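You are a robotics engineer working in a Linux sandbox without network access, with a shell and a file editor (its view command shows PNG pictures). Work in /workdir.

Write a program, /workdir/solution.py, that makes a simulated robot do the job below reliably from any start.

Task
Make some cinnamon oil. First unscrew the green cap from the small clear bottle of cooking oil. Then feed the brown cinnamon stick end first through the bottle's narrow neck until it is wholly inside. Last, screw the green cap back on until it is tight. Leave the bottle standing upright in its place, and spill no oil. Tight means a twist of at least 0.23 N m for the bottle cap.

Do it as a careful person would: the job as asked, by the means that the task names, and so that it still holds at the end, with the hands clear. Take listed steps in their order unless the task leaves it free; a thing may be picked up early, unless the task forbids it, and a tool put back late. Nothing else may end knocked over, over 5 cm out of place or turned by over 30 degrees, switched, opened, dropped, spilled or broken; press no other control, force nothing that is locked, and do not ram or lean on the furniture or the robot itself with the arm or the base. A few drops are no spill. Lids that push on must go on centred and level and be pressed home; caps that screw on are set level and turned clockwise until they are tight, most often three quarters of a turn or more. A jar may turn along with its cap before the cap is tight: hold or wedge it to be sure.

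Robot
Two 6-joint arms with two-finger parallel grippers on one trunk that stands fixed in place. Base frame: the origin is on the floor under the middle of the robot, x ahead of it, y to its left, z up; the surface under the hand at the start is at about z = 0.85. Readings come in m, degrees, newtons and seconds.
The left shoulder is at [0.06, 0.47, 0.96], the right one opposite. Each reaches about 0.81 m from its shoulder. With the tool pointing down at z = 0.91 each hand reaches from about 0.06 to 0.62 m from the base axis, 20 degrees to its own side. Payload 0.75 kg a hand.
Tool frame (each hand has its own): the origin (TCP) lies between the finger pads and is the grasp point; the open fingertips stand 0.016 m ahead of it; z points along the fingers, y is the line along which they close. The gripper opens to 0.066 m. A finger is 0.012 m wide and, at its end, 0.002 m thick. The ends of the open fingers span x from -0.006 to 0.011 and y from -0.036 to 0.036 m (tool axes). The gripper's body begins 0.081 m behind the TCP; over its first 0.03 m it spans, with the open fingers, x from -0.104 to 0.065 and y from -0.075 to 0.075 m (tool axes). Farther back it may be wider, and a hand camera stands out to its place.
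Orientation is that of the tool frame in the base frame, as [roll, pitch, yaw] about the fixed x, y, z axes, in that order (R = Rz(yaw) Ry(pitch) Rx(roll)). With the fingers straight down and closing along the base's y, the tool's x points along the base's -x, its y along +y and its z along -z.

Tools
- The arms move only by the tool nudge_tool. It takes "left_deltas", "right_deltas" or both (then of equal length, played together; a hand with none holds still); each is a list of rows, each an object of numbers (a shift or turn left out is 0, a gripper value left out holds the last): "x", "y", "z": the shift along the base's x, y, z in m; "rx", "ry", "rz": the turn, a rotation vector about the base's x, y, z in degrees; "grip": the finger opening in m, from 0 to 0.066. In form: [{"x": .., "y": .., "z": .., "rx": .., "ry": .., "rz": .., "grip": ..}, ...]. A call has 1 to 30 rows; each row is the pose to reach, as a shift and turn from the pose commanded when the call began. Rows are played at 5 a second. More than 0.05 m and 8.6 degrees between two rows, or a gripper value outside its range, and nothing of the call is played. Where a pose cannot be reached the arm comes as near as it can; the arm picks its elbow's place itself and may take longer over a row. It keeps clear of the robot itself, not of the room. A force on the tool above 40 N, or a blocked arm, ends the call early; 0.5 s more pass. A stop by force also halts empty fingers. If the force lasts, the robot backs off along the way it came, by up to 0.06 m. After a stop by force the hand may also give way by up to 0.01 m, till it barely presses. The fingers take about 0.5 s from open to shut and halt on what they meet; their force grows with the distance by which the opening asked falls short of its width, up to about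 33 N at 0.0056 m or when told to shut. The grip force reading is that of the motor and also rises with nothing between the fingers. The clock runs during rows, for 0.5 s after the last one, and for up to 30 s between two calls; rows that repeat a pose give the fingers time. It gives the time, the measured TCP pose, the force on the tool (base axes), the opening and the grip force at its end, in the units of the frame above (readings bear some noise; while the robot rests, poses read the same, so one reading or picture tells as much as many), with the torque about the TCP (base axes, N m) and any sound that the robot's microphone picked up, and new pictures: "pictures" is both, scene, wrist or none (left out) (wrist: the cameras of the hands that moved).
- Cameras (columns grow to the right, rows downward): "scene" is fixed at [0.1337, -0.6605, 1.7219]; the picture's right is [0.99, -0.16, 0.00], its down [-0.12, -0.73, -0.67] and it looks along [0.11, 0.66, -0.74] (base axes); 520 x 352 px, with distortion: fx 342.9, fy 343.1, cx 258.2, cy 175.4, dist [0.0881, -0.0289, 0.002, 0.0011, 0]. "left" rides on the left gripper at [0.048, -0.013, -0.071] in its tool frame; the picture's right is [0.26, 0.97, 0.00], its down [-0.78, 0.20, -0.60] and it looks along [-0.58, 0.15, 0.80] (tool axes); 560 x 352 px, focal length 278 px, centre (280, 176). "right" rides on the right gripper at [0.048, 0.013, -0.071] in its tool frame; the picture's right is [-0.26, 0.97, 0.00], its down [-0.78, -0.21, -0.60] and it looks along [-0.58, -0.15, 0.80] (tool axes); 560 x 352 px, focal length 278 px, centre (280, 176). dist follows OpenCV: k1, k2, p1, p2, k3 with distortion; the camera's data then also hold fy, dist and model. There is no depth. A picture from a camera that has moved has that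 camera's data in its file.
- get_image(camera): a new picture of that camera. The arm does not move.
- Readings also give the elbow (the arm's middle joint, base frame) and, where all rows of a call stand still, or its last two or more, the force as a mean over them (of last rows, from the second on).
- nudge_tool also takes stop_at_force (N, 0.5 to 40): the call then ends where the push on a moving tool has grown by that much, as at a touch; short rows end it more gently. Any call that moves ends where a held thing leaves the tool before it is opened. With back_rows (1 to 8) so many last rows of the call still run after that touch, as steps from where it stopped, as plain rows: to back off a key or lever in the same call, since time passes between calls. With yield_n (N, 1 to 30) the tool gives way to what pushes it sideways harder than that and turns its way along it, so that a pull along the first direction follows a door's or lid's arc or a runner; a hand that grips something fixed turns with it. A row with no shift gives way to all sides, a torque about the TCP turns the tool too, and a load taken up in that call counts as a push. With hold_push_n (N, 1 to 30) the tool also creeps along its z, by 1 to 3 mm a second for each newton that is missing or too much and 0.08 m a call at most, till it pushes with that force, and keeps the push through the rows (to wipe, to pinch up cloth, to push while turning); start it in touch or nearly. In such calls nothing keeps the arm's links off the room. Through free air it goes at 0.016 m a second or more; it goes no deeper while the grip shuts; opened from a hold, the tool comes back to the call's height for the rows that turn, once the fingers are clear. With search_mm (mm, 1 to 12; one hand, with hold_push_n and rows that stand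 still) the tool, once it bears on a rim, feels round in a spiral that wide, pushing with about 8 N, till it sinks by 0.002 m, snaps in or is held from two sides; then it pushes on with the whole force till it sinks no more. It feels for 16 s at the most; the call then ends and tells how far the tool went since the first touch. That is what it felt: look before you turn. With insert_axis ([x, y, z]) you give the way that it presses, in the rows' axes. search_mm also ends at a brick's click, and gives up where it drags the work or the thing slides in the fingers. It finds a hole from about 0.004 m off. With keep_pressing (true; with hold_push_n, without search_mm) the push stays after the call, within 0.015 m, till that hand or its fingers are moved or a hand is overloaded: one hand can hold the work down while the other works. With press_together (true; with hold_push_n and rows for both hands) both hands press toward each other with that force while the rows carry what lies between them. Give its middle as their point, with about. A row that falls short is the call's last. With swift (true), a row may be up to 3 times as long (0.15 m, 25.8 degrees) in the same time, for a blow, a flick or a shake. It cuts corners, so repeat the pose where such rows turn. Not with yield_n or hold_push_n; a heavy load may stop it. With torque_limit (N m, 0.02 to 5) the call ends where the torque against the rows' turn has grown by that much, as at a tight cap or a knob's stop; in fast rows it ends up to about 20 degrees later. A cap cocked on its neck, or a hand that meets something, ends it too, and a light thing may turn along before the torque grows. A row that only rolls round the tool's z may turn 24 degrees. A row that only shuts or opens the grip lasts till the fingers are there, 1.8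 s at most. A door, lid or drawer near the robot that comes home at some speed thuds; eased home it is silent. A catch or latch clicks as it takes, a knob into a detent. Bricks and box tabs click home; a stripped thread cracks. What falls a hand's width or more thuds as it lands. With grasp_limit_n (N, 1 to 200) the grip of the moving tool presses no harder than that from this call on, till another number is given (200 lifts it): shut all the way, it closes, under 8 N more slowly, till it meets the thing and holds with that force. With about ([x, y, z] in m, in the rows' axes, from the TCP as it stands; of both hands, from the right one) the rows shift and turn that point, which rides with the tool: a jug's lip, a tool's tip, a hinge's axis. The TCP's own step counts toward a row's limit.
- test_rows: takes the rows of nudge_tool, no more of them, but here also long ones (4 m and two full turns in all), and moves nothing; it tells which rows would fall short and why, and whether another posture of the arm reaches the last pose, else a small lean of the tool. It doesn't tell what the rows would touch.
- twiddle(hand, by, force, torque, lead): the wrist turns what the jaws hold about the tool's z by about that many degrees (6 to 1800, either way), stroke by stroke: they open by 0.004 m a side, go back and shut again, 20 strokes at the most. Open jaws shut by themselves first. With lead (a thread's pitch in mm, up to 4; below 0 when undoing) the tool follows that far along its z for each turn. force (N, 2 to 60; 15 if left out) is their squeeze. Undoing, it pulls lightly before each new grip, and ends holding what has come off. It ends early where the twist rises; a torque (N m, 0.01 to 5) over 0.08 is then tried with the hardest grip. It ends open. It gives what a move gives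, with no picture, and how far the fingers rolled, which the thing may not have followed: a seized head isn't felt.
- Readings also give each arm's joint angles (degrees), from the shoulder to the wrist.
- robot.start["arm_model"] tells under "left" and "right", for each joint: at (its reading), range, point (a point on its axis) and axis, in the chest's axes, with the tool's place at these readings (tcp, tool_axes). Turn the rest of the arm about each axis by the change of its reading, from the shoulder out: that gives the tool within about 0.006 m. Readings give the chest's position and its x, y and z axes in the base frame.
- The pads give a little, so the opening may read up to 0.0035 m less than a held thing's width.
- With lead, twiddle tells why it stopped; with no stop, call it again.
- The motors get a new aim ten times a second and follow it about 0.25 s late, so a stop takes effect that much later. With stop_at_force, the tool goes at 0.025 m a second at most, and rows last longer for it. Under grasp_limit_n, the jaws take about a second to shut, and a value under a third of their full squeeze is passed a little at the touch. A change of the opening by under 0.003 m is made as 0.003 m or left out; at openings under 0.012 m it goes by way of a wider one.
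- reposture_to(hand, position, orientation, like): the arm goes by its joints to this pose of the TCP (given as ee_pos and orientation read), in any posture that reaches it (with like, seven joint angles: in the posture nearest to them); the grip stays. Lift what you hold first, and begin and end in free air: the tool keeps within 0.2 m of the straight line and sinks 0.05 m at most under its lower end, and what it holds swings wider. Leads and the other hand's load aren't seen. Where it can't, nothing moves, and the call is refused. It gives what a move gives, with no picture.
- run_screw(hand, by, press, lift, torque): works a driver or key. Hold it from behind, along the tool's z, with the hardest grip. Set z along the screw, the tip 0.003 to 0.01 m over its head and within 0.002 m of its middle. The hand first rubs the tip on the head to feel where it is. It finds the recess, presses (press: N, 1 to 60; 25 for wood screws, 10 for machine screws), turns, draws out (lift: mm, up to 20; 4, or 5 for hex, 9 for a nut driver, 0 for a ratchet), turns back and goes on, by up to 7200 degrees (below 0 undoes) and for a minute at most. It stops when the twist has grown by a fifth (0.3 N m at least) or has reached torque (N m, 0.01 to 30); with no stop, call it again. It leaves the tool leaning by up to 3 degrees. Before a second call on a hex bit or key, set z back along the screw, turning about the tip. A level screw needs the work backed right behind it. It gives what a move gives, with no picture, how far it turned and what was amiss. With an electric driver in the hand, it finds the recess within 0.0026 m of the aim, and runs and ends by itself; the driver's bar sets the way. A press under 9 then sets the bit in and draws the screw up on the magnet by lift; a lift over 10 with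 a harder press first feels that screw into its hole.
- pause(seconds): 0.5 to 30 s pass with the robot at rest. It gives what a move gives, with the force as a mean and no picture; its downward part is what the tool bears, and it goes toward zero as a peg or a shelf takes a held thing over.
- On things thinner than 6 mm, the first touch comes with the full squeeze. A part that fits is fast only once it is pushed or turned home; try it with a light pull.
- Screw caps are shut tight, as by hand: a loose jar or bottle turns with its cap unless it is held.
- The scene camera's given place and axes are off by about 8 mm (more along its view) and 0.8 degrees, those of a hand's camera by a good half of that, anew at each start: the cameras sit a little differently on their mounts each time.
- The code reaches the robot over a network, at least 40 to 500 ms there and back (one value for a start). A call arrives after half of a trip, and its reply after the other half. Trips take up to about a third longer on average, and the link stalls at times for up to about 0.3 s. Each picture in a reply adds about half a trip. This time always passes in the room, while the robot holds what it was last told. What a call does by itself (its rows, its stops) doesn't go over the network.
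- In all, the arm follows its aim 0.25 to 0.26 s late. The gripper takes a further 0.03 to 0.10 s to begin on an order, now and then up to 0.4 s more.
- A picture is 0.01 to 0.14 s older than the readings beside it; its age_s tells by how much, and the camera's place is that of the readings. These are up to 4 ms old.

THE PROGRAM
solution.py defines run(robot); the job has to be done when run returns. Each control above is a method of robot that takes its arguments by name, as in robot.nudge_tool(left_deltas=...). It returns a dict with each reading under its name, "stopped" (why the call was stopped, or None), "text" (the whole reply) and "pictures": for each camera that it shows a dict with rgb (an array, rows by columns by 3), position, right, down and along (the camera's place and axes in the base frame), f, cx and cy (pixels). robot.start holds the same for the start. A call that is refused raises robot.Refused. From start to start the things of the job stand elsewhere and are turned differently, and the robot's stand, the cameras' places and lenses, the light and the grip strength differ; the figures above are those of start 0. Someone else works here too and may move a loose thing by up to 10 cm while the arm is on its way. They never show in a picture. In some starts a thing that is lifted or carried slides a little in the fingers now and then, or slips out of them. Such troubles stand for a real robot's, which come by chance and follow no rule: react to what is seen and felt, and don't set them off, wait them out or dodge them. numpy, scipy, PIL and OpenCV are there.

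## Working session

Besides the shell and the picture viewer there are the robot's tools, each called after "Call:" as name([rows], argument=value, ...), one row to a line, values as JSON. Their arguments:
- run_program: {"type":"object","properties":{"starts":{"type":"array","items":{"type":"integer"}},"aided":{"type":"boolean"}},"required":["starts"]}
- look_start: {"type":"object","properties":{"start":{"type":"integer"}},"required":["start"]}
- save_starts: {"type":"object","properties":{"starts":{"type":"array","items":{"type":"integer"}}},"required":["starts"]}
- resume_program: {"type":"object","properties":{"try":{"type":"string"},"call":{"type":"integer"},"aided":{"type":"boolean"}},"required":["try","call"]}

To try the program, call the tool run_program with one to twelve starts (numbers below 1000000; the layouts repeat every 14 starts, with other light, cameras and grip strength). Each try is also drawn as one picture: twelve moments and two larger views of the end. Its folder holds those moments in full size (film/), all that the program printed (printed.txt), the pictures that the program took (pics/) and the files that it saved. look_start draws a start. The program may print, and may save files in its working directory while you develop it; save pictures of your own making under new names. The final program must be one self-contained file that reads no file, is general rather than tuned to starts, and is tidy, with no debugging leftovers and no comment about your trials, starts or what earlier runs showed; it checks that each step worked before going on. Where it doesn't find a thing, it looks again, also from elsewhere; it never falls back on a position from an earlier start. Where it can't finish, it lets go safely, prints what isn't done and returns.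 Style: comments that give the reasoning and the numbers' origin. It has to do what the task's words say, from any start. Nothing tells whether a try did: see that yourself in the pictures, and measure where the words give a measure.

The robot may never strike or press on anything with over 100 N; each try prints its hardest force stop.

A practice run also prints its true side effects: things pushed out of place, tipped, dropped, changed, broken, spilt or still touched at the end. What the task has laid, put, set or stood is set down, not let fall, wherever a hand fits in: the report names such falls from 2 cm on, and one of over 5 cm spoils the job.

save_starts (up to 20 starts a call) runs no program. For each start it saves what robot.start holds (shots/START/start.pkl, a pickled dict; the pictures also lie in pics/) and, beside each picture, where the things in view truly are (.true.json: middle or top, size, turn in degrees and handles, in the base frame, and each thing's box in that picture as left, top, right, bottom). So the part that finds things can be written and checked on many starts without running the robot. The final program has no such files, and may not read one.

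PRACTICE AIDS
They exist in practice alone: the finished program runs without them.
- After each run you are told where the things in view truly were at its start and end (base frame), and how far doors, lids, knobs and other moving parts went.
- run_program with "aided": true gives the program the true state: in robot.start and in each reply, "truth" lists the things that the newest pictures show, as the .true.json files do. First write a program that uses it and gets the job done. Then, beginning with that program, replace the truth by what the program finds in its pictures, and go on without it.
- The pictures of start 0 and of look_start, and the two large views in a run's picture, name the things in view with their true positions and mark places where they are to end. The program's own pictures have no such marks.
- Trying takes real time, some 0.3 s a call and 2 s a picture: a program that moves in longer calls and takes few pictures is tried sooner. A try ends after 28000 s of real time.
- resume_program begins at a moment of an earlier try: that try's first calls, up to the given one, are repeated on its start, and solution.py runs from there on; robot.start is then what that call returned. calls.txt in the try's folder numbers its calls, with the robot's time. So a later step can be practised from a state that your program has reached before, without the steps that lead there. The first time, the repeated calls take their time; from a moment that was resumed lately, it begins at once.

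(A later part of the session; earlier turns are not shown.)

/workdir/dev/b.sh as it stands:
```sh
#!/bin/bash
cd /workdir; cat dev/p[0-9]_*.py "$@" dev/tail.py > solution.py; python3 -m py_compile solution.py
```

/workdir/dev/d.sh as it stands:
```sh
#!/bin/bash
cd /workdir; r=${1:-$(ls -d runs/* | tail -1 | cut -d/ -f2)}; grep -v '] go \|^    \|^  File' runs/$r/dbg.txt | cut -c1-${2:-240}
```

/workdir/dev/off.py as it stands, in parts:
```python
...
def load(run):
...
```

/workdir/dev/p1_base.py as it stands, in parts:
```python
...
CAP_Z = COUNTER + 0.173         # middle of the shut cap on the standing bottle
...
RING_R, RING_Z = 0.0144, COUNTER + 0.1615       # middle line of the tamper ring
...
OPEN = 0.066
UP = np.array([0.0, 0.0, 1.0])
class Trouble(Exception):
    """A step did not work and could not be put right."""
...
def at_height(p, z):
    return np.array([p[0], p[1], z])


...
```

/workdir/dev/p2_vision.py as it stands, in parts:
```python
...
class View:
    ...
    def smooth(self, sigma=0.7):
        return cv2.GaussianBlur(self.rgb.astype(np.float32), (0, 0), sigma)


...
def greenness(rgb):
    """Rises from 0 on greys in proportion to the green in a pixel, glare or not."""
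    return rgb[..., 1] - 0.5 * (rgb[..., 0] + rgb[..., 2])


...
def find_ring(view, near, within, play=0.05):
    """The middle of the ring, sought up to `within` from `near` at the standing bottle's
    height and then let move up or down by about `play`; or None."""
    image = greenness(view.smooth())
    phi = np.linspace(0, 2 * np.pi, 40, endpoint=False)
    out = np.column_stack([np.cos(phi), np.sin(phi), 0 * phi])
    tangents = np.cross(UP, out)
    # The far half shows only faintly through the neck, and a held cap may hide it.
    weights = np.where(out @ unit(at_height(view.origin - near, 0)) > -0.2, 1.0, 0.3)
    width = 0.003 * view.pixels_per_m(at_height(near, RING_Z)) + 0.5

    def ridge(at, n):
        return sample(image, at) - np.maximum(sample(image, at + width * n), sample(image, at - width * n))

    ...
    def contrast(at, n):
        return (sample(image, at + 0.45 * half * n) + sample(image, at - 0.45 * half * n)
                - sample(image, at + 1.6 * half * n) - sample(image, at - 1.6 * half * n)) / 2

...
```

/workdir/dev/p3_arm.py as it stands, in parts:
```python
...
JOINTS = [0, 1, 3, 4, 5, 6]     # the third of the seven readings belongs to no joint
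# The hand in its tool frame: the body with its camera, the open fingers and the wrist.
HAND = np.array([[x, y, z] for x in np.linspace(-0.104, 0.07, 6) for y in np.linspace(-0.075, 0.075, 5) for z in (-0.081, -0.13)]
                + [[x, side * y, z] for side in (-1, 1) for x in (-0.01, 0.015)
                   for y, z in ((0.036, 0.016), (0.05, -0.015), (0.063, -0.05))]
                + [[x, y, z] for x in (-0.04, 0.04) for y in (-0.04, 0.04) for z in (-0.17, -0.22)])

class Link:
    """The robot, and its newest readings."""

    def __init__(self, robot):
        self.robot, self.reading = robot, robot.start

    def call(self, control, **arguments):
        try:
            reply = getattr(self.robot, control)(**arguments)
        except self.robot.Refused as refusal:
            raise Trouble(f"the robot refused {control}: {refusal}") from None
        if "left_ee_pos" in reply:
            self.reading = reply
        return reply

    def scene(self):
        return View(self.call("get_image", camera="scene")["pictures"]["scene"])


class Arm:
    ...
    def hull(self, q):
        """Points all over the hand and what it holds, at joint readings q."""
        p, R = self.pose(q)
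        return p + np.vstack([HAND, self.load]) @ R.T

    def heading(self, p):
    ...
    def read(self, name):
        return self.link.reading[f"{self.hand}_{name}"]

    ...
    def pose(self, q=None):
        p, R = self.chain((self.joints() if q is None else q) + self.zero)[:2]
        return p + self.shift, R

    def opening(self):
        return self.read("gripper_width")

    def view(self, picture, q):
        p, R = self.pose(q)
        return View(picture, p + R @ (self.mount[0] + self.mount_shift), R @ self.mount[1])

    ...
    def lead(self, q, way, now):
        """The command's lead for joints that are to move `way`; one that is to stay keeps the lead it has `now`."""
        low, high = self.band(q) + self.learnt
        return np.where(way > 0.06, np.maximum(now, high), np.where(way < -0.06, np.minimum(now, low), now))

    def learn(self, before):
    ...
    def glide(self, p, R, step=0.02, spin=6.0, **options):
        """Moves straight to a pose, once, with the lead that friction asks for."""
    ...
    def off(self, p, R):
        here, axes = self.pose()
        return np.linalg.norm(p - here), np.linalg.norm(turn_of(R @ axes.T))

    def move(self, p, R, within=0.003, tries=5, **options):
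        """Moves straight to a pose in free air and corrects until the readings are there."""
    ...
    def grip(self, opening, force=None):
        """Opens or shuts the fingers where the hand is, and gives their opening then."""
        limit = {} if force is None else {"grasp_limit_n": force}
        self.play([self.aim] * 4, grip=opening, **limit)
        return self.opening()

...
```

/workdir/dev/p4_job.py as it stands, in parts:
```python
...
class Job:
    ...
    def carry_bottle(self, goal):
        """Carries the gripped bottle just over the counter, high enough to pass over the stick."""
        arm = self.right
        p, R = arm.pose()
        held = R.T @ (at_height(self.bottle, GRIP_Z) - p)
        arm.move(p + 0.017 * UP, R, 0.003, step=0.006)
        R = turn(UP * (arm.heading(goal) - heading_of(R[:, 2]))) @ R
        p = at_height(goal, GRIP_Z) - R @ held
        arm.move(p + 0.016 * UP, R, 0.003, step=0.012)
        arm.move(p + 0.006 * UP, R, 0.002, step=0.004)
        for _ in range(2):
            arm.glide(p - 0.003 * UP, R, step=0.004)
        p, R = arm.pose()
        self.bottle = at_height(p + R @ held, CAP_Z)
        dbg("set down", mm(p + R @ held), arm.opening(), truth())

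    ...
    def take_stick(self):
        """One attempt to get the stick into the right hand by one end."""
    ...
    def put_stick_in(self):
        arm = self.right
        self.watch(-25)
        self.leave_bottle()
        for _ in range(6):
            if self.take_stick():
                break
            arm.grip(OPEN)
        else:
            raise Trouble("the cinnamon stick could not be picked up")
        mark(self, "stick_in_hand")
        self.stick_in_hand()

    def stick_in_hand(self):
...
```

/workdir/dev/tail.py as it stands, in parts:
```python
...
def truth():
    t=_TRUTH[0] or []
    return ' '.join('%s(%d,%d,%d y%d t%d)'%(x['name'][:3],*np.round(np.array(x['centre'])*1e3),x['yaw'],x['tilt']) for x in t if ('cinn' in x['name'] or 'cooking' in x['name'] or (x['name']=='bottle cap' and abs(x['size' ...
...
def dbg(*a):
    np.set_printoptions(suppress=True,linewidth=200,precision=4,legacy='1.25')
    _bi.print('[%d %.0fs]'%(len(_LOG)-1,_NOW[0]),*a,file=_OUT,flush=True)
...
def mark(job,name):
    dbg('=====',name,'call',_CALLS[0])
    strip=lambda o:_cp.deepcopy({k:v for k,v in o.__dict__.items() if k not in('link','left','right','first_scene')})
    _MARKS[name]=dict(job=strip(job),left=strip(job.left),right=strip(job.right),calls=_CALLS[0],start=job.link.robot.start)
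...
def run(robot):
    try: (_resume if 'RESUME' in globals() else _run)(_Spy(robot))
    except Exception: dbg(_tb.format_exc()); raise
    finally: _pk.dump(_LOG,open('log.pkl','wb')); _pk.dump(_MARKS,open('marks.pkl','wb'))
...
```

```bash
cd /workdir; cp -r dev /tmp/dev_020; python3 - <<'E'
s=open('dev/p3_arm.py').read()
old=s[s.index("# The hand in its tool frame"):s.index("class Link:")]
new='''# The hand in its tool frame: the body with its camera and the wrist; and a finger, from its pad outward.
BODY = np.array([[x, y, z] for x in np.linspace(-0.104, 0.07, 6) for y in np.linspace(-0.075, 0.075, 5) for z in (-0.081, -0.13)]
                + [[x, y, z] for x in (-0.04, 0.04) for y in (-0.04, 0.04) for z in (-0.17, -0.22)])
FINGER = np.array([[x, y, z] for x in (-0.01, 0.015) for y, z in ((0.003, 0.016), (0.017, -0.015), (0.03, -0.05))])


'''
s=s.replace(old,new)
s=s.replace('''        return p + np.vstack([HAND, self.load]) @ R.T
''','''        finger = FINGER + [0, self.opening() / 2, 0]
        return p + np.vstack([BODY, finger, finger * [1, -1, 1], self.load]) @ R.T
''')
s=s.replace('''        return np.where(way > 0.06, np.maximum(now, high), np.where(way < -0.06, np.minimum(now, low), now))
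''','''        lead = np.where(way > 0.06, np.maximum(now, high), np.where(way < -0.06, np.minimum(now, low), now))
        return np.clip(lead, low - 0.8, high + 0.8)     # so that a blocked hand does not push ever harder
''')
open('dev/p3_arm.py','w').write(s)

s=open('dev/p2_vision.py').read()
s=s.replace('''    image = greenness(view.smooth())
    phi = np.linspace(0, 2 * np.pi, 40, endpoint=False)
''','''    # From below it is no longer green but black against the ceiling, with four times the contrast.
    image = greenness(view.smooth()) if view.origin[2] > RING_Z else -view.smooth().mean(2) / 4
    phi = np.linspace(0, 2 * np.pi, 40, endpoint=False)
''')
open('dev/p2_vision.py','w').write(s)

s=open('dev/p4_job.py').read()
old=s[s.index("        arm.move(p + 0.006 * UP, R, 0.002, step=0.004)\n"):s.index("        p, R = arm.pose()\n        self.bottle = at_height(p + R @ held, CAP_Z)")]
new='''        for height in (0.008, 0.002, -0.003, -0.003):
            arm.glide(p + height * UP, R, step=0.004)
            if arm.pose()[0][2] > p[2] + height + 0.006:
                break           # it has slid down in the fingers and stands already
'''
s=s.replace(old,new)
s=s.replace('''        for _ in range(6):
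            if self.take_stick():
                break
            arm.grip(OPEN)
        else:
            raise Trouble("the cinnamon stick could not be picked up")
        mark(self, "stick_in_hand")
        self.stick_in_hand()
''','''        for _ in range(8):
            try:
                if self.take_stick():
                    return self.stick_in_hand()
            except Trouble as trouble:
                dbg("TROUBLE", trouble, truth())
                if arm.opening() > 0.007:
                    raise
            arm.load = np.zeros((0, 3))
            arm.grip(OPEN)
        raise Trouble("the cinnamon stick could not be picked up")
''')
open('dev/p4_job.py','w').write(s)
s=open('dev/tail.py').read()
s=s.replace("except Exception: dbg(_tb.format_exc()); raise","except Exception as e: dbg(_tb.format_exc()); _bi.print('FAIL',repr(e))")
open('dev/tail.py','w').write(s)
E
cat > /tmp/a.py <<'E'
exec(open('/workdir/dev/off.py').read().split("if __name__")[0])
for s,i in ((3,202),(5,193),(6,218),(8,210)):
    L,V=load(f'020_start{s}'); v=V[i]
    find_ring(v,np.array([.331,.122,CAP_Z]),.03,.002)
    find_ring(v,np.array([.331,.122+.06,CAP_Z]),.03,.002)
E
python3 /tmp/a.py; dev/b.sh
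cat > dev/sum.py <<'E'
import sys,glob,re,pickle,numpy as np
def rot(r):
    from scipy.spatial.transform import Rotation as R
    return R.from_euler('xyz',r,degrees=True).as_matrix()
for d in sorted(glob.glob(f'/workdir/runs/{sys.argv[1]}_*'),key=lambda d:int(d.split('start')[-1])):
    t=open(d+'/dbg.txt').read(); out=[d.split('/')[-1]]
    out+=['cap'+str([float(x) for x in m.split()]) for m in re.findall(r'held cap \[([^]]*)\]',t)]
    out+=['up:t'+m for m in re.findall(r'stick up.*cin\(.* t(\d+)\) bot',t)]
    out+=['set:%.0f'%(float(m.split()[2])-935) for m in re.findall(r'set down \[([^]]*)\]',t)]
    out+=['T'+m.split(',',2)[2][-30:] for m in re.findall(r'tight \[([^]]*)\]',t)]
    out+=re.findall(r'(?:TROUBLE|STOPPED|Trouble:|Error:)(.{0,70})',t)
    print(*out)
E
python3 dev/sum.py 020
```

```text
ring [0.3318 0.1252 1.0118] 0.96
ring [0.353  0.1835 1.0116] 0.33
ring [0.3333 0.1272 1.0126] 0.96
ring [0.3504 0.1871 1.0113] 0.32
ring [0.3257 0.1206 1.0118] 0.94
ring [0.358  0.1956 1.0115] 0.32
ring [0.3313 0.123  1.0118] 0.93
ring [0.3373 0.1775 1.0115] 0.16
020_start1 cap[-0.4, 0.7, 5.9] cap[-0.5, 0.7, 6.3] up:t1 set:1 set:-2 T, 0.43, 0.48, 0.52, 0.55, 0.51
020_start2 cap[1.1, 0.6, 7.7] cap[1.0, 0.5, 8.0] up:t1 set:-1 set:0 T09, 0.2, 0.32, 0.4, 0.49, 0.56
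020_start3 cap[0.4, 0.6, 6.7] up:t0 set:0  the open bottle could not be gripped
020_start4 cap[0.2, 0.8, 7.6] cap[0.4, 0.7, 7.7] up:t1 set:0 set:-2 T1, 0.34, 0.42, 0.47, 0.5, 0.57
020_start5 cap[0.9, 0.6, 6.0] up:t0 set:1  the open bottle could not be gripped
020_start6 cap[0.3, 0.7, 6.6] up:t0 set:-0  the open bottle could not be gripped
020_start7 cap[-0.5, 1.1, 6.2] up:t25 set:1  reposture_to stopped (right hand): the held thing left the tool; the   the right arm did not arrive: stopped (right hand): the held thing le
020_start8 cap[0.2, 0.6, 5.0] up:t0 set:-1  the open bottle could not be gripped
020_start9 cap[-0.3, 0.6, 12.0] cap[-0.7, 0.6, 12.4] up:t1 set:0 set:-3 T, 0.43, 0.46, 0.55, 0.55, 0.76
020_start10 cap[-0.3, 0.5, 5.2] cap[-0.2, 0.4, 5.5] up:t1 set:0 set:-0 T0.23, 0.34, 0.4, 0.5, 0.4, 0.6
020_start11 cap[-0.7, 0.5, 9.5] cap[-0.5, 0.5, 11.6] up:t2 set:-0 set:-2 T9, 0.35, 0.43, 0.5, 0.51, 0.71
020_start12 cap[-0.0, 0.9, 8.9] cap[-0.1, 0.8, 12.9] up:t1 set:-1 T, 0.34, 0.43, 0.47, 0.51, 0.68  the right hand did not get to [0.528 0.08  0.941]
```

Call:
run_program(starts=[13,15,16,17,18,19,20,21,22,23,24,25], aided=true)

```text
start 13: the program ran to its end; ended at 229 s after 163 calls; force stops 0; side effects: none; picture: runs/021_start13/film.png
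truly, at the start (base frame, m): cooking oil bottle middle [0.444, 0.06, 0.939], turned 152.0 degrees; cinnamon stick middle [0.418, -0.16, 0.856], turned 31.0 degrees; saucepan lid middle [0.5, 0.717, 0.965], turned 90.0 degrees; teaspoon middle [0.54, -0.54, 0.857], turned 90.0 degrees; dahlia middle [0.66, 0.388, 0.952], turned -1.0 degrees; saucepan middle [0.5, 0.8, 0.899], turned 90.0 degrees; bud vase middle [0.633, 0.4, 0.917], turned 0.0 degrees
truly, at the end (base frame, m): cooking oil bottle middle [0.443, 0.057, 0.939], turned 151.0 degrees; bottle cap middle [0.443, 0.057, 1.023], turned -139.0 degrees; ceramic pot middle [0.703, -0.015, 0.902], turned 80.0 degrees; bottle cap middle [0.726, 0.18, 0.961], turned 0.0 degrees; chilli sauce bottle middle [0.726, 0.18, 0.908], turned 0.0 degrees; saucepan lid middle [0.5, 0.717, 0.965], turned 90.0 degrees; saucepan middle [0.5, 0.8, 0.899], turned 90.0 degrees; bud vase middle [0.633, 0.4, 0.917], turned 0.0 degrees

start 15: the program ran to its end; ended at 260 s after 178 calls; force stops 0; side effects: none; picture: runs/021_start15/film.png
truly, at the start (base frame, m): cooking oil bottle middle [0.497, 0.099, 0.939], turned 145.0 degrees; cinnamon stick middle [0.477, -0.046, 0.856], turned 45.0 degrees; saucepan lid middle [0.5, 0.617, 0.965], turned 90.0 degrees; saucepan middle [0.5, 0.7, 0.899], turned 90.0 degrees; teaspoon middle [0.54, -0.64, 0.857], turned 90.0 degrees; bottle cap middle [0.497, 0.099, 1.023], turned 145.0 degrees; dahlia middle [0.66, 0.288, 0.952], turned -1.0 degrees
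truly, at the end (base frame, m): cooking oil bottle middle [0.496, 0.097, 0.939], turned 145.0 degrees; bottle cap middle [0.496, 0.097, 1.023], turned -149.0 degrees; bottle cap middle [0.691, 0.169, 0.961], turned 0.0 degrees; chilli sauce bottle middle [0.691, 0.169, 0.908], turned 0.0 degrees; bud vase middle [0.633, 0.3, 0.917], turned 0.0 degrees; saucepan lid middle [0.5, 0.617, 0.965], turned 90.0 degrees; dahlia middle [0.66, 0.288, 0.952], turned -1.0 degrees; saucepan middle [0.5, 0.7, 0.899], turned 90.0 degrees

start 16: the program ran to its end; ended at 238 s after 166 calls; force stops 0; side effects: none; picture: runs/021_start16/film.png
truly, at the start (base frame, m): cooking oil bottle middle [0.498, -0.001, 0.939], turned -175.0 degrees; cinnamon stick middle [0.454, -0.162, 0.856], turned 49.0 degrees; saucepan lid middle [0.55, 0.717, 0.965], turned 90.0 degrees; teaspoon middle [0.59, -0.54, 0.857], turned 90.0 degrees
truly, at the end (base frame, m): cooking oil bottle middle [0.5, -0.003, 0.939], turned -174.0 degrees; bottle cap middle [0.5, -0.003, 1.023], turned -109.0 degrees; ceramic pot middle [0.753, -0.015, 0.902], turned 80.0 degrees; bottle cap middle [0.741, 0.118, 0.961], turned 0.0 degrees; chilli sauce bottle middle [0.741, 0.118, 0.908], turned 0.0 degrees; large tray middle [0.763, -0.225, 0.858], turned 0.0 degrees; saucepan lid middle [0.55, 0.717, 0.965], turned 90.0 degrees

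start 17: the program ran to its end; ended at 256 s after 166 calls; force stops 0; side effects: none; picture: runs/021_start17/film.png
truly, at the start (base frame, m): cooking oil bottle middle [0.397, 0.108, 0.939], turned 91.0 degrees; cinnamon stick middle [0.398, -0.294, 0.856], turned 40.0 degrees; saucepan lid middle [0.5, 0.617, 0.965], turned 90.0 degrees; saucepan middle [0.5, 0.7, 0.899], turned 90.0 degrees; bottle cap middle [0.397, 0.108, 1.023], turned 91.0 degrees; teaspoon middle [0.54, -0.64, 0.857], turned 90.0 degrees
truly, at the end (base frame, m): cooking oil bottle middle [0.383, 0.098, 0.939], turned 111.0 degrees; bottle cap middle [0.383, 0.098, 1.023], turned 175.0 degrees; bottle cap middle [0.582, 0.08, 0.961], turned 0.0 degrees; chilli sauce bottle middle [0.582, 0.08, 0.908], turned 0.0 degrees; saucepan lid middle [0.5, 0.617, 0.965], turned 90.0 degrees; bud vase middle [0.633, 0.3, 0.917], turned 0.0 degrees; ceramic pot middle [0.703, -0.115, 0.902], turned 80.0 degrees; dahlia middle [0.66, 0.288, 0.952], turned -1.0 degrees

start 18: the program ran to its end; ended at 282 s after 176 calls; force stops 0; side effects: none; picture: runs/021_start18/film.png
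truly, at the start (base frame, m): cooking oil bottle middle [0.336, 0.114, 0.939], turned 50.0 degrees; cinnamon stick middle [0.466, -0.178, 0.856], turned 178.0 degrees; saucepan lid middle [0.55, 0.617, 0.965], turned 90.0 degrees; bottle cap middle [0.336, 0.114, 1.023], turned 50.0 degrees; saucepan middle [0.55, 0.7, 0.899], turned 90.0 degrees; teaspoon middle [0.59, -0.64, 0.857], turned 90.0 degrees
truly, at the end (base frame, m): cooking oil bottle middle [0.332, 0.112, 0.939], turned 52.0 degrees; bottle cap middle [0.332, 0.112, 1.025], turned 54.0 degrees; bottle cap middle [0.56, 0.08, 0.961], turned 0.0 degrees; chilli sauce bottle middle [0.56, 0.08, 0.908], turned 0.0 degrees; saucepan lid middle [0.55, 0.617, 0.965], turned 90.0 degrees; saucepan middle [0.55, 0.7, 0.899], turned 90.0 degrees

start 19: the program ran to its end; ended at 238 s after 170 calls; force stops 0; side effects: none; picture: runs/021_start19/film.png
truly, at the start (base frame, m): cooking oil bottle middle [0.412, 0.045, 0.939], turned 116.0 degrees; cinnamon stick middle [0.524, -0.243, 0.856], turned 115.0 degrees; saucepan lid middle [0.55, 0.517, 0.965], turned 90.0 degrees; saucepan middle [0.55, 0.6, 0.899], turned 90.0 degrees
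truly, at the end (base frame, m): cooking oil bottle middle [0.416, 0.043, 0.939], turned 117.0 degrees; bottle cap middle [0.416, 0.043, 1.023], turned -166.0 degrees; bottle cap middle [0.618, -0.02, 0.961], turned 0.0 degrees; chilli sauce bottle middle [0.618, -0.02, 0.908], turned 0.0 degrees; saucepan lid middle [0.55, 0.517, 0.965], turned 90.0 degrees; saucepan middle [0.55, 0.6, 0.899], turned 90.0 degrees; bud vase middle [0.683, 0.2, 0.917], turned 0.0 degrees; dahlia middle [0.71, 0.188, 0.952], turned -1.0 degrees; ceramic pot middle [0.753, -0.215, 0.902], turned 80.0 degrees

start 20: the program ran to its end; ended at 334 s after 191 calls; force stops 0; side effects: none; picture: runs/021_start20/film.png
truly, at the start (base frame, m): cooking oil bottle middle [0.309, 0.001, 0.939], turned 167.0 degrees; cinnamon stick middle [0.397, -0.06, 0.856], turned 0.0 degrees; saucepan lid middle [0.5, 0.717, 0.965], turned 90.0 degrees; teaspoon middle [0.54, -0.54, 0.857], turned 90.0 degrees; bottle cap middle [0.517, 0.18, 0.961], turned 0.0 degrees; dahlia middle [0.66, 0.388, 0.952], turned -1.0 degrees; bud vase middle [0.633, 0.4, 0.917], turned 0.0 degrees; saucepan middle [0.5, 0.8, 0.899], turned 90.0 degrees; chilli sauce bottle middle [0.517, 0.18, 0.908], turned 0.0 degrees
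truly, at the end (base frame, m): cooking oil bottle middle [0.309, 0.001, 0.939], turned 168.0 degrees; bottle cap middle [0.309, 0.001, 1.023], turned -147.0 degrees; bottle cap middle [0.517, 0.18, 0.961], turned 0.0 degrees; chilli sauce bottle middle [0.517, 0.18, 0.908], turned 0.0 degrees; saucepan lid middle [0.5, 0.717, 0.965], turned 90.0 degrees; dahlia middle [0.66, 0.388, 0.952], turned -1.0 degrees; ceramic pot middle [0.703, -0.015, 0.902], turned 80.0 degrees; saucepan middle [0.5, 0.8, 0.899], turned 90.0 degrees; bud vase middle [0.633, 0.4, 0.917], turned 0.0 degrees

start 21: the program ran to its end; ended at 232 s after 166 calls; force stops 0; side effects: none; picture: runs/021_start21/film.png
truly, at the start (base frame, m): cooking oil bottle middle [0.37, -0.008, 0.939], turned -98.0 degrees; cinnamon stick middle [0.464, -0.282, 0.856], turned -11.0 degrees; saucepan lid middle [0.5, 0.667, 0.965], turned 90.0 degrees; teaspoon middle [0.54, -0.59, 0.857], turned 90.0 degrees; saucepan middle [0.5, 0.75, 0.899], turned 90.0 degrees; dahlia middle [0.66, 0.338, 0.952], turned -1.0 degrees; bud vase middle [0.633, 0.35, 0.917], turned 0.0 degrees
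truly, at the end (base frame, m): cooking oil bottle middle [0.371, -0.01, 0.939], turned -98.0 degrees; bottle cap middle [0.371, -0.01, 1.023], turned -34.0 degrees; saucepan lid middle [0.5, 0.667, 0.965], turned 90.0 degrees; ceramic pot middle [0.703, -0.065, 0.902], turned 80.0 degrees; bottle cap middle [0.691, 0.057, 0.961], turned 0.0 degrees; chilli sauce bottle middle [0.691, 0.057, 0.908], turned 0.0 degrees; saucepan middle [0.5, 0.75, 0.899], turned 90.0 degrees; dahlia middle [0.66, 0.338, 0.952], turned -1.0 degrees; large tray middle [0.713, -0.275, 0.858], turned 0.0 degrees; bud vase middle [0.633, 0.35, 0.917], turned 0.0 degrees

start 22: the program ran to its end; ended at 269 s after 174 calls; force stops 0; side effects: none; picture: runs/021_start22/film.png
truly, at the start (base frame, m): cooking oil bottle middle [0.423, 0.092, 0.939], turned -46.0 degrees; cinnamon stick middle [0.326, -0.064, 0.856], turned 37.0 degrees; bottle cap middle [0.423, 0.092, 1.023], turned -46.0 degrees; bottle cap middle [0.579, 0.13, 0.961], turned 0.0 degrees; teaspoon middle [0.54, -0.59, 0.857], turned 90.0 degrees; chilli sauce bottle middle [0.579, 0.13, 0.908], turned 0.0 degrees
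truly, at the end (base frame, m): cooking oil bottle middle [0.423, 0.09, 0.939], turned -46.0 degrees; bottle cap middle [0.423, 0.09, 1.023], turned 19.0 degrees; bottle cap middle [0.579, 0.13, 0.961], turned 0.0 degrees; chilli sauce bottle middle [0.579, 0.13, 0.908], turned 0.0 degrees

start 23: the program ran to its end; ended at 353 s after 197 calls; force stops 1, the hardest at 40 N; side effects: oil/cap is still touched; picture: runs/021_start23/film.png
truly, at the start (base frame, m): cooking oil bottle middle [0.268, -0.03, 0.939], turned -31.0 degrees; cinnamon stick middle [0.455, -0.054, 0.856], turned 5.0 degrees; saucepan lid middle [0.5, 0.667, 0.965], turned 90.0 degrees; teaspoon middle [0.54, -0.59, 0.857], turned 90.0 degrees; saucepan middle [0.5, 0.75, 0.899], turned 90.0 degrees; dahlia middle [0.66, 0.338, 0.952], turned -1.0 degrees; bud vase middle [0.633, 0.35, 0.917], turned 0.0 degrees
truly, at the end (base frame, m): cooking oil bottle middle [0.268, -0.039, 0.939], turned -39.0 degrees; cinnamon stick middle [0.271, -0.036, 0.941], turned 47.0 degrees; bottle cap middle [0.155, 0.016, 0.841], turned -13.0 degrees; saucepan lid middle [0.5, 0.667, 0.965], turned 90.0 degrees; saucepan middle [0.5, 0.75, 0.899], turned 90.0 degrees; bottle cap middle [0.602, 0.13, 0.961], turned 0.0 degrees; chilli sauce bottle middle [0.602, 0.13, 0.908], turned 0.0 degrees; dahlia middle [0.66, 0.338, 0.952], turned -1.0 degrees; bud vase middle [0.633, 0.35, 0.917], turned 0.0 degrees

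start 24: the program ran to its end; ended at 256 s after 169 calls; force stops 0; side effects: none; picture: runs/021_start24/film.png
truly, at the start (base frame, m): cooking oil bottle middle [0.324, 0.022, 0.939], turned 177.0 degrees; cinnamon stick middle [0.255, -0.14, 0.856], turned -81.0 degrees; saucepan lid middle [0.5, 0.717, 0.965], turned 90.0 degrees; teaspoon middle [0.54, -0.54, 0.857], turned 90.0 degrees; dahlia middle [0.66, 0.388, 0.952], turned -1.0 degrees; saucepan middle [0.5, 0.8, 0.899], turned 90.0 degrees; bud vase middle [0.633, 0.4, 0.917], turned 0.0 degrees; chilli sauce bottle middle [0.517, 0.18, 0.908], turned 0.0 degrees
truly, at the end (base frame, m): cooking oil bottle middle [0.324, 0.022, 0.939], turned 176.0 degrees; bottle cap middle [0.324, 0.022, 1.023], turned -119.0 degrees; bottle cap middle [0.517, 0.18, 0.961], turned 0.0 degrees; chilli sauce bottle middle [0.517, 0.18, 0.908], turned 0.0 degrees; saucepan lid middle [0.5, 0.717, 0.965], turned 90.0 degrees; ceramic pot middle [0.703, -0.015, 0.902], turned 80.0 degrees; saucepan middle [0.5, 0.8, 0.899], turned 90.0 degrees

start 25: the program ran to its end; ended at 254 s after 172 calls; force stops 1, the hardest at 40 N; side effects: oil is still touched; picture: runs/021_start25/film.png
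truly, at the start (base frame, m): cooking oil bottle middle [0.462, 0.034, 0.939], turned 21.0 degrees; cinnamon stick middle [0.429, -0.101, 0.856], turned -97.0 degrees; saucepan lid middle [0.5, 0.717, 0.965], turned 90.0 degrees; teaspoon middle [0.54, -0.54, 0.857], turned 90.0 degrees; dahlia middle [0.66, 0.388, 0.952], turned -1.0 degrees; saucepan middle [0.5, 0.8, 0.899], turned 90.0 degrees; bud vase middle [0.633, 0.4, 0.917], turned 0.0 degrees
truly, at the end (base frame, m): cooking oil bottle middle [0.463, 0.031, 0.94], turned 21.0 degrees; bottle cap middle [0.465, 0.033, 1.025], turned 83.0 degrees; ceramic pot middle [0.703, -0.015, 0.902], turned 80.0 degrees; large tray middle [0.713, -0.225, 0.858], turned 0.0 degrees; saucepan lid middle [0.5, 0.717, 0.965], turned 90.0 degrees; pestle middle [0.897, -0.046, 0.962], turned 12.0 degrees
FAIL Trouble('the right hand did not get to [0.466 0.03  0.953]')
```

```bash
cd /workdir; python3 dev/sum.py 021; for s in 23 17 18; do echo "--- $s"; dev/d.sh 021_start$s 200 | sed -n '/== unscrew/,$p' | grep -v '\] left \[\|\] ring\|stick guess\|stick \[' ; done; echo --- 25; cut -c1-200 runs/021_start25/dbg.txt | sed -n '/return_bottle call/,$p' | grep -v '^ '
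```

```text
021_start13 cap[1.2, 0.3, 4.8] cap[0.6, 0.4, 8.8] up:t20 set:2 set:-3 T, 0.36, 0.38, 0.51, 0.51, 0.59
021_start15 cap[0.5, 0.3, 6.0] cap[0.4, 0.2, 6.4] up:t2 set:0 set:-6 T1, 0.33, 0.38, 0.52, 0.5, 0.57
021_start16 cap[0.1, 0.6, 9.0] cap[0.0, 0.5, 9.3] up:t1 set:-0 set:2 T, 0.38, 0.46, 0.53, 0.53, 0.63
021_start17 cap[0.8, 0.6, 5.7] cap[0.6, 0.7, 6.3] up:t1 set:3 set:16 T31, 0.37, 0.46, 0.47, 0.5, 0.8
021_start18 cap[-0.1, 0.3, 4.3] cap[-0.1, 0.2, 4.6] up:t1 set:0 set:-2 T, 0.08, 0.05, 0.06, 0.07, 0.07
021_start19 cap[0.2, 0.6, 5.8] cap[0.2, 0.5, 11.7] up:t0 set:1 set:8 T9, 0.34, 0.43, 0.47, 0.5, 0.61
021_start20 cap[-2.1, 0.9, 6.0] cap[-2.2, 0.8, 6.3] up:t0 set:0 set:-4 T, 0.34, 0.45, 0.49, 0.53, 0.68
021_start21 cap[0.4, 0.8, 6.6] cap[0.2, 0.7, 7.0] up:t0 set:1 set:-2 T7, 0.37, 0.4, 0.51, 0.47, 0.69
021_start22 cap[-1.1, 0.7, 6.6] cap[-1.3, 0.7, 10.3] up:t2 set:-1 set:-1 T, 0.34, 0.38, 0.43, 0.48, 0.59
021_start23 cap[0.1, 0.8, 6.5] cap[-0.4, 0.7, 11.2] up:t0 set:1 set:-2 T6, 0.08, 0.06, 0.09, 0.05, 0.1  nudge_tool stopped in row 6 (left hand): the force on the tool passed
021_start24 cap[0.8, 0.3, 6.8] cap[0.8, 0.3, 7.0] up:t1 set:-0 set:0 T, 0.38, 0.45, 0.49, 0.49, 0.65
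021_start25 cap[1.0, 0.6, 6.1] cap[0.3, 0.6, 13.1] up:t1 set:0 T9, 0.31, 0.43, 0.49, 0.5, 0.59  nudge_tool stopped in row 5 (left hand): the force on the tool passed  the right hand did not get to [0.466 0.03  0.953]
--- 23
[72 75s] ===== unscrew call 42
[100 108s] cap in fingers [-0.8  0.5  6.3] 0.94
[104 112s] cap in fingers [ 2.3 -0.   6.1] 0.92
[110 116s] cap in fingers [0.6 0.7 6. ] 0.92
[112 119s] cap grip 0.0302 32.9 [0.7 0.2 0. ] coo(337,115,939 y-32 t0) cin(455,-54,856 y5 t0) bot(337,114,1024 y-32 t0)
[114 122s] broke [0.03, 0.12, -0.07] 0.0302 coo(337,115,939 y-32 t0) cin(455,-54,856 y5 t0) bot(337,114,1024 y-2 t1)
[116 128s] turned [0.08, 0.03, -0.04] 0.0302 coo(337,115,939 y-32 t0) cin(455,-54,856 y5 t0) bot(337,114,1027 y-56 t0)
[118 130s] pull 13.5 0.0 0.0302 coo(337,115,939 y-32 t0) cin(455,-54,856 y5 t0) bot(338,113,1041 y-56 t0)
[124 135s] held cap [0.1 0.8 6.5] 0.94 0.0302 coo(337,115,939 y-32 t0) cin(455,-54,856 y5 t0) bot(339,112,1087 y-56 t0)
[124 135s] ===== put_stick_in call 72
[139 155s] stick close [449.6 -48.2 855.5] 3.9260087686635576 83.8 [-1.1  0.1 -0. ] [ 0.9958  0.092  -0.    ] coo(337,115,939 y-32 t0) cin(455,-54,856 y5 t0) bot(313,206,1125 y-163 t52)
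[147 161s] down [ 0.4 -0.8 -0.7] [ 0.  -0.2 -0.7 -0.1  0.2  0.2] [-10.7, -14.7, 0.0]
[149 164s] stick grip 0.0133 14.0 coo(337,115,939 y-32 t0) cin(455,-55,856 y6 t0) bot(312,206,1126 y-163 t52)
[155 169s] stick up 0.0133 [-68.3   0.8  24.4] coo(337,115,939 y-32 t0) cin(450,-54,913 y6 t0) bot(312,206,1126 y-163 t52)
[167 182s] stick fit [-6.7  0.7  0.1] 1.8267997364162918 [-0.  -0.   0.3  0.   0.  -0.5] coo(337,115,939 y-32 t0) cin(338,117,1099 y-17 t90) bot(256,155,1123 y-115 t51)
[184 195s] stick fit [ 0.2 -0.8  0.1] 0.8516288283895481 [-0.  -0.  -0.4 -0.   0.   0.4] coo(337,115,939 y-32 t0) cin(337,114,1089 y119 t91) bot(312,206,1126 y-165 t52)
[199 205s] in -0.012 [-0.1  0.2 -1.6] coo(337,115,939 y-32 t0) cin(337,115,1061 y47 t90) bot(313,205,1128 y-165 t52)
[206 211s] in -0.05 [-1.3 -0.3 -1.4] coo(337,115,939 y-32 t0) cin(335,114,1023 y67 t91) bot(313,205,1128 y-165 t52)
[214 218s] dropped coo(337,115,939 y-32 t0) cin(340,118,943 y44 t100) bot(313,205,1128 y-165 t52)
[214 218s] ===== screw_on call 118
[227 232s] before bottle [ 331.   121.6 1011.7] moved 1.6
[247 247s] bottle grip 0.05 32.7 [-1.3 -1.1  0.4]
[250 251s] held cap [-0.4  0.7 11.2] 0.93 0.0298 coo(336,114,939 y-32 t0) cin(340,117,943 y47 t101) bot(337,117,1072 y-63 t2)
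[284 275s] over seat [-0.5 -0.1 13.7] coo(335,113,939 y-31 t0) cin(338,116,944 y48 t101) bot(334,115,1036 y-62 t2)
[287 279s] STOPPED nudge_tool stopped in row 6 (left hand): the force on the tool passed its limit at 40 N (the readings are from after the stop); the commanded pose is now the mea
[288 279s] seated [ 1.4 -1.4 12.5] coo(336,113,939 y-32 t1) cin(339,115,944 y50 t101) bot(336,114,1035 y-63 t5)
[324 314s] tight [0.02, 0.09, 0.02, 0.0, 0.07, 0.05, 0.09, 0.03, 0.08, 0.08, 0.07, 0.03, 0.06, 0.08, 0.06, 0.09, 0.05, 0.1] -169.4070980577222 0.0298 coo(337,112,940 y-32 t2) cin(341,115,944 y53 t102)
[330 319s] shut None coo(337,112,939 y-32 t1) cin(340,115,944 y51 t101) bot(295,112,962 y-95 t154)
[331 322s] ===== return_bottle call 179
[352 342s] SOUND heard: thud
[359 346s] set down [264.3 -23.  933.3] 0.0482 coo(268,-39,939 y-39 t0) cin(271,-36,941 y46 t103) bot(155,16,841 y-13 t180)
[367 353s] end None [ 263.5  -24.8 1023. ] coo(268,-39,939 y-39 t0) cin(271,-36,941 y47 t103) bot(155,16,841 y-13 t180)
--- 17
[50 48s] ===== unscrew call 31
[84 80s] cap in fingers [0.4 0.9 7.1] 0.92
[88 83s] cap in fingers [ 0.2 -1.1  7.3] 0.9
[94 86s] cap in fingers [-0.5 -0.3  5.4] 0.91
[100 89s] cap in fingers [0.6 0.5 6.5] 0.85
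[106 92s] cap in fingers [ 0.7 -0.2  5.8] 0.88
[108 95s] cap grip 0.0303 33.6 [ 0.3 -0.1  0. ] coo(336,118,939 y98 t1) cin(398,-294,856 y40 t0) bot(335,116,1024 y98 t2)
[110 97s] broke [-0.41, -0.32, -0.06] 0.0303 coo(336,118,939 y98 t2) cin(398,-294,856 y40 t0) bot(335,116,1024 y128 t2)
[112 104s] turned [-0.08, -0.27, 0.01] 0.0302 coo(336,118,939 y98 t1) cin(398,-294,856 y40 t0) bot(335,117,1028 y73 t1)
[114 106s] pull 10.6 0.0 0.0302 coo(336,118,939 y98 t1) cin(398,-294,856 y40 t0) bot(334,115,1038 y73 t1)
[120 110s] held cap [0.8 0.6 5.7] 0.92 0.0302 coo(336,118,939 y98 t1) cin(398,-294,856 y40 t0) bot(335,118,1089 y73 t1)
[120 110s] ===== put_stick_in call 70
[134 125s] stick close [ 391.4 -294.2  855.5] 39.3604214624008 83.9 [-0.5 -1.6 -0. ] [ 0.7746  0.6325 -0.    ] coo(337,119,939 y98 t0) cin(398,-294,856 y40 t0) bot(314,207,1129 y-20 t52)
[142 131s] down [-0.8  0.2 -1.1] [ 0.  -1.5  0.1  0.2  0.1 -0.2] [7.7, 3.6, -4.6]
[144 133s] stick grip 0.0133 15.0 coo(337,119,939 y98 t0) cin(397,-293,856 y39 t1) bot(313,207,1129 y-20 t52)
[148 136s] stick up 0.0133 [-70.6  -1.7  23.4] coo(337,119,939 y98 t0) cin(393,-296,908 y39 t1) bot(313,207,1129 y-20 t52)
[158 147s] stick fit [-9.5  4.5  4.4] 4.829627316837584 [-0.1 -0.   0.1  0.   0.  -0.3] coo(337,119,939 y98 t0) cin(340,126,1093 y-58 t89) bot(254,160,1120 y30 t51)
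[171 156s] stick fit [-0.3 -1.3  0.9] 1.9765230942856045 [-0.  -0.  -0.5 -0.   0.   0.5] coo(337,119,939 y98 t0) cin(337,119,1092 y108 t91) bot(314,206,1123 y-20 t51)
[188 165s] in -0.012 [ 0.3 -1.   4.7] coo(337,119,939 y98 t0) cin(337,118,1068 y29 t91) bot(315,206,1125 y-20 t51)
[195 170s] in -0.05 [ 1.3 -0.3 -1.2] coo(337,119,939 y98 t0) cin(338,118,1024 y4 t91) bot(315,206,1125 y-20 t51)
[203 176s] dropped coo(337,119,939 y98 t0) cin(341,117,942 y-10 t99) bot(315,206,1125 y-20 t51)
[203 176s] ===== screw_on call 112
[208 182s] before bottle [ 333.   122.9 1012.1] moved 0.7
[222 192s] bottle grip 0.0499 33.4 [-0.2  0.5 -0.1]
[225 195s] held cap [0.6 0.7 6.3] 0.91 0.0302 coo(338,120,939 y98 t0) cin(342,118,943 y-9 t99) bot(337,117,1076 y73 t1)
[251 210s] over seat [ 0.2  0.  12.8] coo(338,120,939 y98 t0) cin(342,119,943 y-9 t99) bot(338,120,1040 y73 t1)
[255 213s] seated [ 0.7  0.5 -0.7] coo(338,120,939 y98 t0) cin(337,119,895 y-8 t102) bot(339,120,1027 y73 t0)
[281 235s] tight [0.02, 0.04, 0.03, 0.09, 0.06, 0.08, 0.16, 0.31, 0.37, 0.46, 0.47, 0.5, 0.8] -107.28887129581055 0.0304 coo(339,120,939 y98 t0) cin(338,119,895 y-8 t102) bot(339,120,1023 y161 t0)
[287 239s] shut [ 336.6  126.3 1024.7] coo(339,120,939 y98 t0) cin(338,119,895 y-8 t102) bot(339,120,1024 y162 t0)
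[288 242s] ===== return_bottle call 157
[298 249s] set down [390.1 109.6 951.5] 0.0501 coo(392,102,940 y92 t4) cin(388,102,897 y-11 t101) bot(397,100,1024 y156 t4)
[306 256s] end [ 377.5   98.7 1020.7] [ 390.4  107.7 1023. ] coo(383,98,939 y111 t0) cin(383,96,895 y6 t102) bot(383,98,1023 y175 t0)
--- 18
[66 60s] ===== unscrew call 39
[100 92s] cap in fingers [-1.1  1.6  9.7] 0.9
[104 96s] cap in fingers [ 0.7 -1.4 11.2] 0.89
[110 100s] cap in fingers [-0.1  0.4  4.5] 0.91
[112 102s] cap grip 0.0303 33.1 [-0.2  0.1  0. ] coo(334,119,939 y53 t0) cin(466,-178,856 y178 t0) bot(334,119,1023 y53 t0)
[114 104s] broke [-0.35, -0.38, -0.06] 0.0303 coo(335,118,939 y53 t0) cin(466,-178,856 y178 t0) bot(335,118,1024 y83 t0)
[116 111s] turned [-0.25, -0.09, -0.06] 0.0303 coo(335,119,939 y53 t0) cin(466,-178,856 y178 t0) bot(335,119,1027 y29 t0)
[118 113s] pull 9.3 0.0 0.0303 coo(335,119,939 y53 t0) cin(466,-178,856 y178 t0) bot(335,118,1036 y29 t0)
[124 117s] held cap [-0.1  0.3  4.3] 0.94 0.0303 coo(335,119,939 y53 t0) cin(466,-178,856 y178 t0) bot(335,118,1084 y29 t0)
[124 117s] ===== put_stick_in call 72
[138 133s] stick close [ 460.5 -176.3  855.5] -2.499876281545884 85.1 [2.1 0.  0. ] [ 0.9995 -0.0314 -0.    ] coo(335,118,939 y53 t0) cin(466,-178,856 y178 t0) bot(313,210,1127 y-73 t52)
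[146 139s] down [-0.2  0.4 -0. ] [-0.3 -0.2 -0.6 -0.   0.1 -0.3] [-12.7, -8.3, 2.1]
[148 141s] stick grip 0.0133 14.4 coo(335,118,939 y53 t0) cin(466,-178,856 y177 t1) bot(312,210,1127 y-73 t52)
[152 145s] stick up 0.0133 [-68.2   0.1  24.8] coo(335,118,939 y53 t0) cin(461,-177,904 y177 t1) bot(312,210,1127 y-73 t52)
[166 157s] stick fit [-5.9  2.2  1.6] 1.2169822358699323 [-0.   0.   0.1  0.  -0.  -0.3] coo(335,118,939 y53 t0) cin(337,120,1099 y-20 t90) bot(251,165,1128 y-21 t52)
[183 169s] stick fit [-1.   0.7 -0.2] 1.1801257478409004 [-0.   0.  -0.4 -0.  -0.   0.4] coo(335,118,939 y53 t0) cin(333,119,1097 y178 t90) bot(314,209,1124 y-72 t52)
[190 173s] in -0.012 [ 0.2 -0.5 -1.1] coo(335,118,939 y53 t0) cin(334,118,1063 y-56 t91) bot(314,209,1125 y-72 t52)
[195 177s] in -0.05 [ 0.1 -0.3 -0.6] coo(335,118,939 y53 t0) cin(334,119,1025 y-50 t91) bot(315,209,1126 y-72 t52)
[203 183s] dropped coo(335,118,939 y53 t0) cin(330,120,944 y-26 t101) bot(315,209,1126 y-72 t52)
[203 183s] ===== screw_on call 112
[208 190s] before bottle [ 329.6  120.1 1012.1] moved 1.6
[226 202s] bottle grip 0.0496 32.9 [ 0.6 -0.3  2.1]
[229 206s] held cap [-0.1  0.2  4.6] 0.98 0.0303 coo(335,118,940 y52 t0) cin(330,116,945 y-21 t104) bot(332,117,1078 y29 t0)
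[257 223s] over seat [ 0.3 -0.3 13.2] coo(336,118,944 y51 t0) cin(330,116,948 y-21 t104) bot(335,119,1041 y29 t1)
[261 227s] seated [-0.8  1.6  5.5] coo(334,118,939 y52 t1) cin(329,116,943 y-18 t104) bot(333,122,1034 y29 t10)
[297 259s] tight [0.06, 0.05, 0.05, 0.07, 0.1, 0.08, 0.08, 0.06, 0.07, 0.03, 0.11, 0.07, 0.08, 0.08, 0.05, 0.06, 0.07, 0.07] -169.73492014390476 0.0303 coo(333,118,939 y52 t1) cin(334,118,896 y-9 t101
[303 263s] shut [ 331.8  120.3 1028.3] coo(334,118,941 y52 t0) cin(335,119,898 y-10 t102) bot(335,119,1028 y54 t0)
[304 266s] ===== return_bottle call 165
[318 276s] set down [329.  115.  932.9] 0.0496 coo(333,112,940 y52 t0) cin(333,112,897 y-11 t102) bot(333,112,1027 y54 t0)
[326 282s] end [ 326.3  111.8 1023.9] [ 329.7  114.  1023. ] coo(332,112,939 y52 t0) cin(333,112,896 y-12 t103) bot(332,112,1025 y54 t0)
--- 25
[296 240s] ===== return_bottle call 163
[298 242s] go fine right [ -0.   -0.5 -16.3] 1.7 [-0.  -0.8 -0.1 -0.1  2.5  0.4] [ 0.02 -4.11 -0.87  0.09 -0.73 -0.78]
[300 243s] go fine right [-0.4 -0.6 -5.9] 1.1 [ 0.  -1.1  0.1 -0.1  0.4  0. ] [ 0.04 -4.24 -0.97  0.28 -1.54 -0.95]
[302 244s] go fine right [-0.6 -0.5 -4.5] 0.8 [-0.  -0.   0.  -0.2 -0.5  0.3] [ 0.08 -4.23 -1.12  0.68 -1.51 -1.24]
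[304 245s] go fine right [ 0.8 -1.  -2.6] 0.8 [-0.  -0.1  0.   0.7 -0.4 -0.2] [ 0.13 -4.17 -1.26  0.19 -1.49 -1.02]
[306 249s] go fine right [ -2.5   1.2 -16.4] 1.4 [-14.1  -0.2   3.2  -0.2  -1.9  -0.3] [-0.36 -1.7  -1.06 -0.22 -0.72 -0.96]
[308 250s] go fine right [ -1.2   0.3 -16.4] 1.5 [-0.2 -0.  -0.1 -0.2  0.2 -0.3] [-0.5  -3.12 -1.1  -0.44 -0.76 -0.65]
[310 252s] go fine right [  1.6  -1.8 -16.4] 1.6 [-0.3 -0.  -0.  -0.1  0.2  0.1] [-0.31 -3.9  -1.08 -0.55 -0.98 -0.45]
[312 253s] go fine right [  1.   -1.4 -16.3] 1.7 [-0.1 -0.   0.  -0.8  0.1  0.4] [ 0.28 -3.85 -1.07  0.11 -1.31 -0.64]
[314 254s] go fine right [ -0.2  -0.1 -15.4] 1.5 [ 0.3 -0.  -0.1  0.6 -0.1  0. ] [ 0.29 -3.83 -1.01  0.29 -1.55 -0.89]
[314 254s] Traceback (most recent call last):
<run_path>.Trouble: the right hand did not get to [0.466 0.03  0.953]
```

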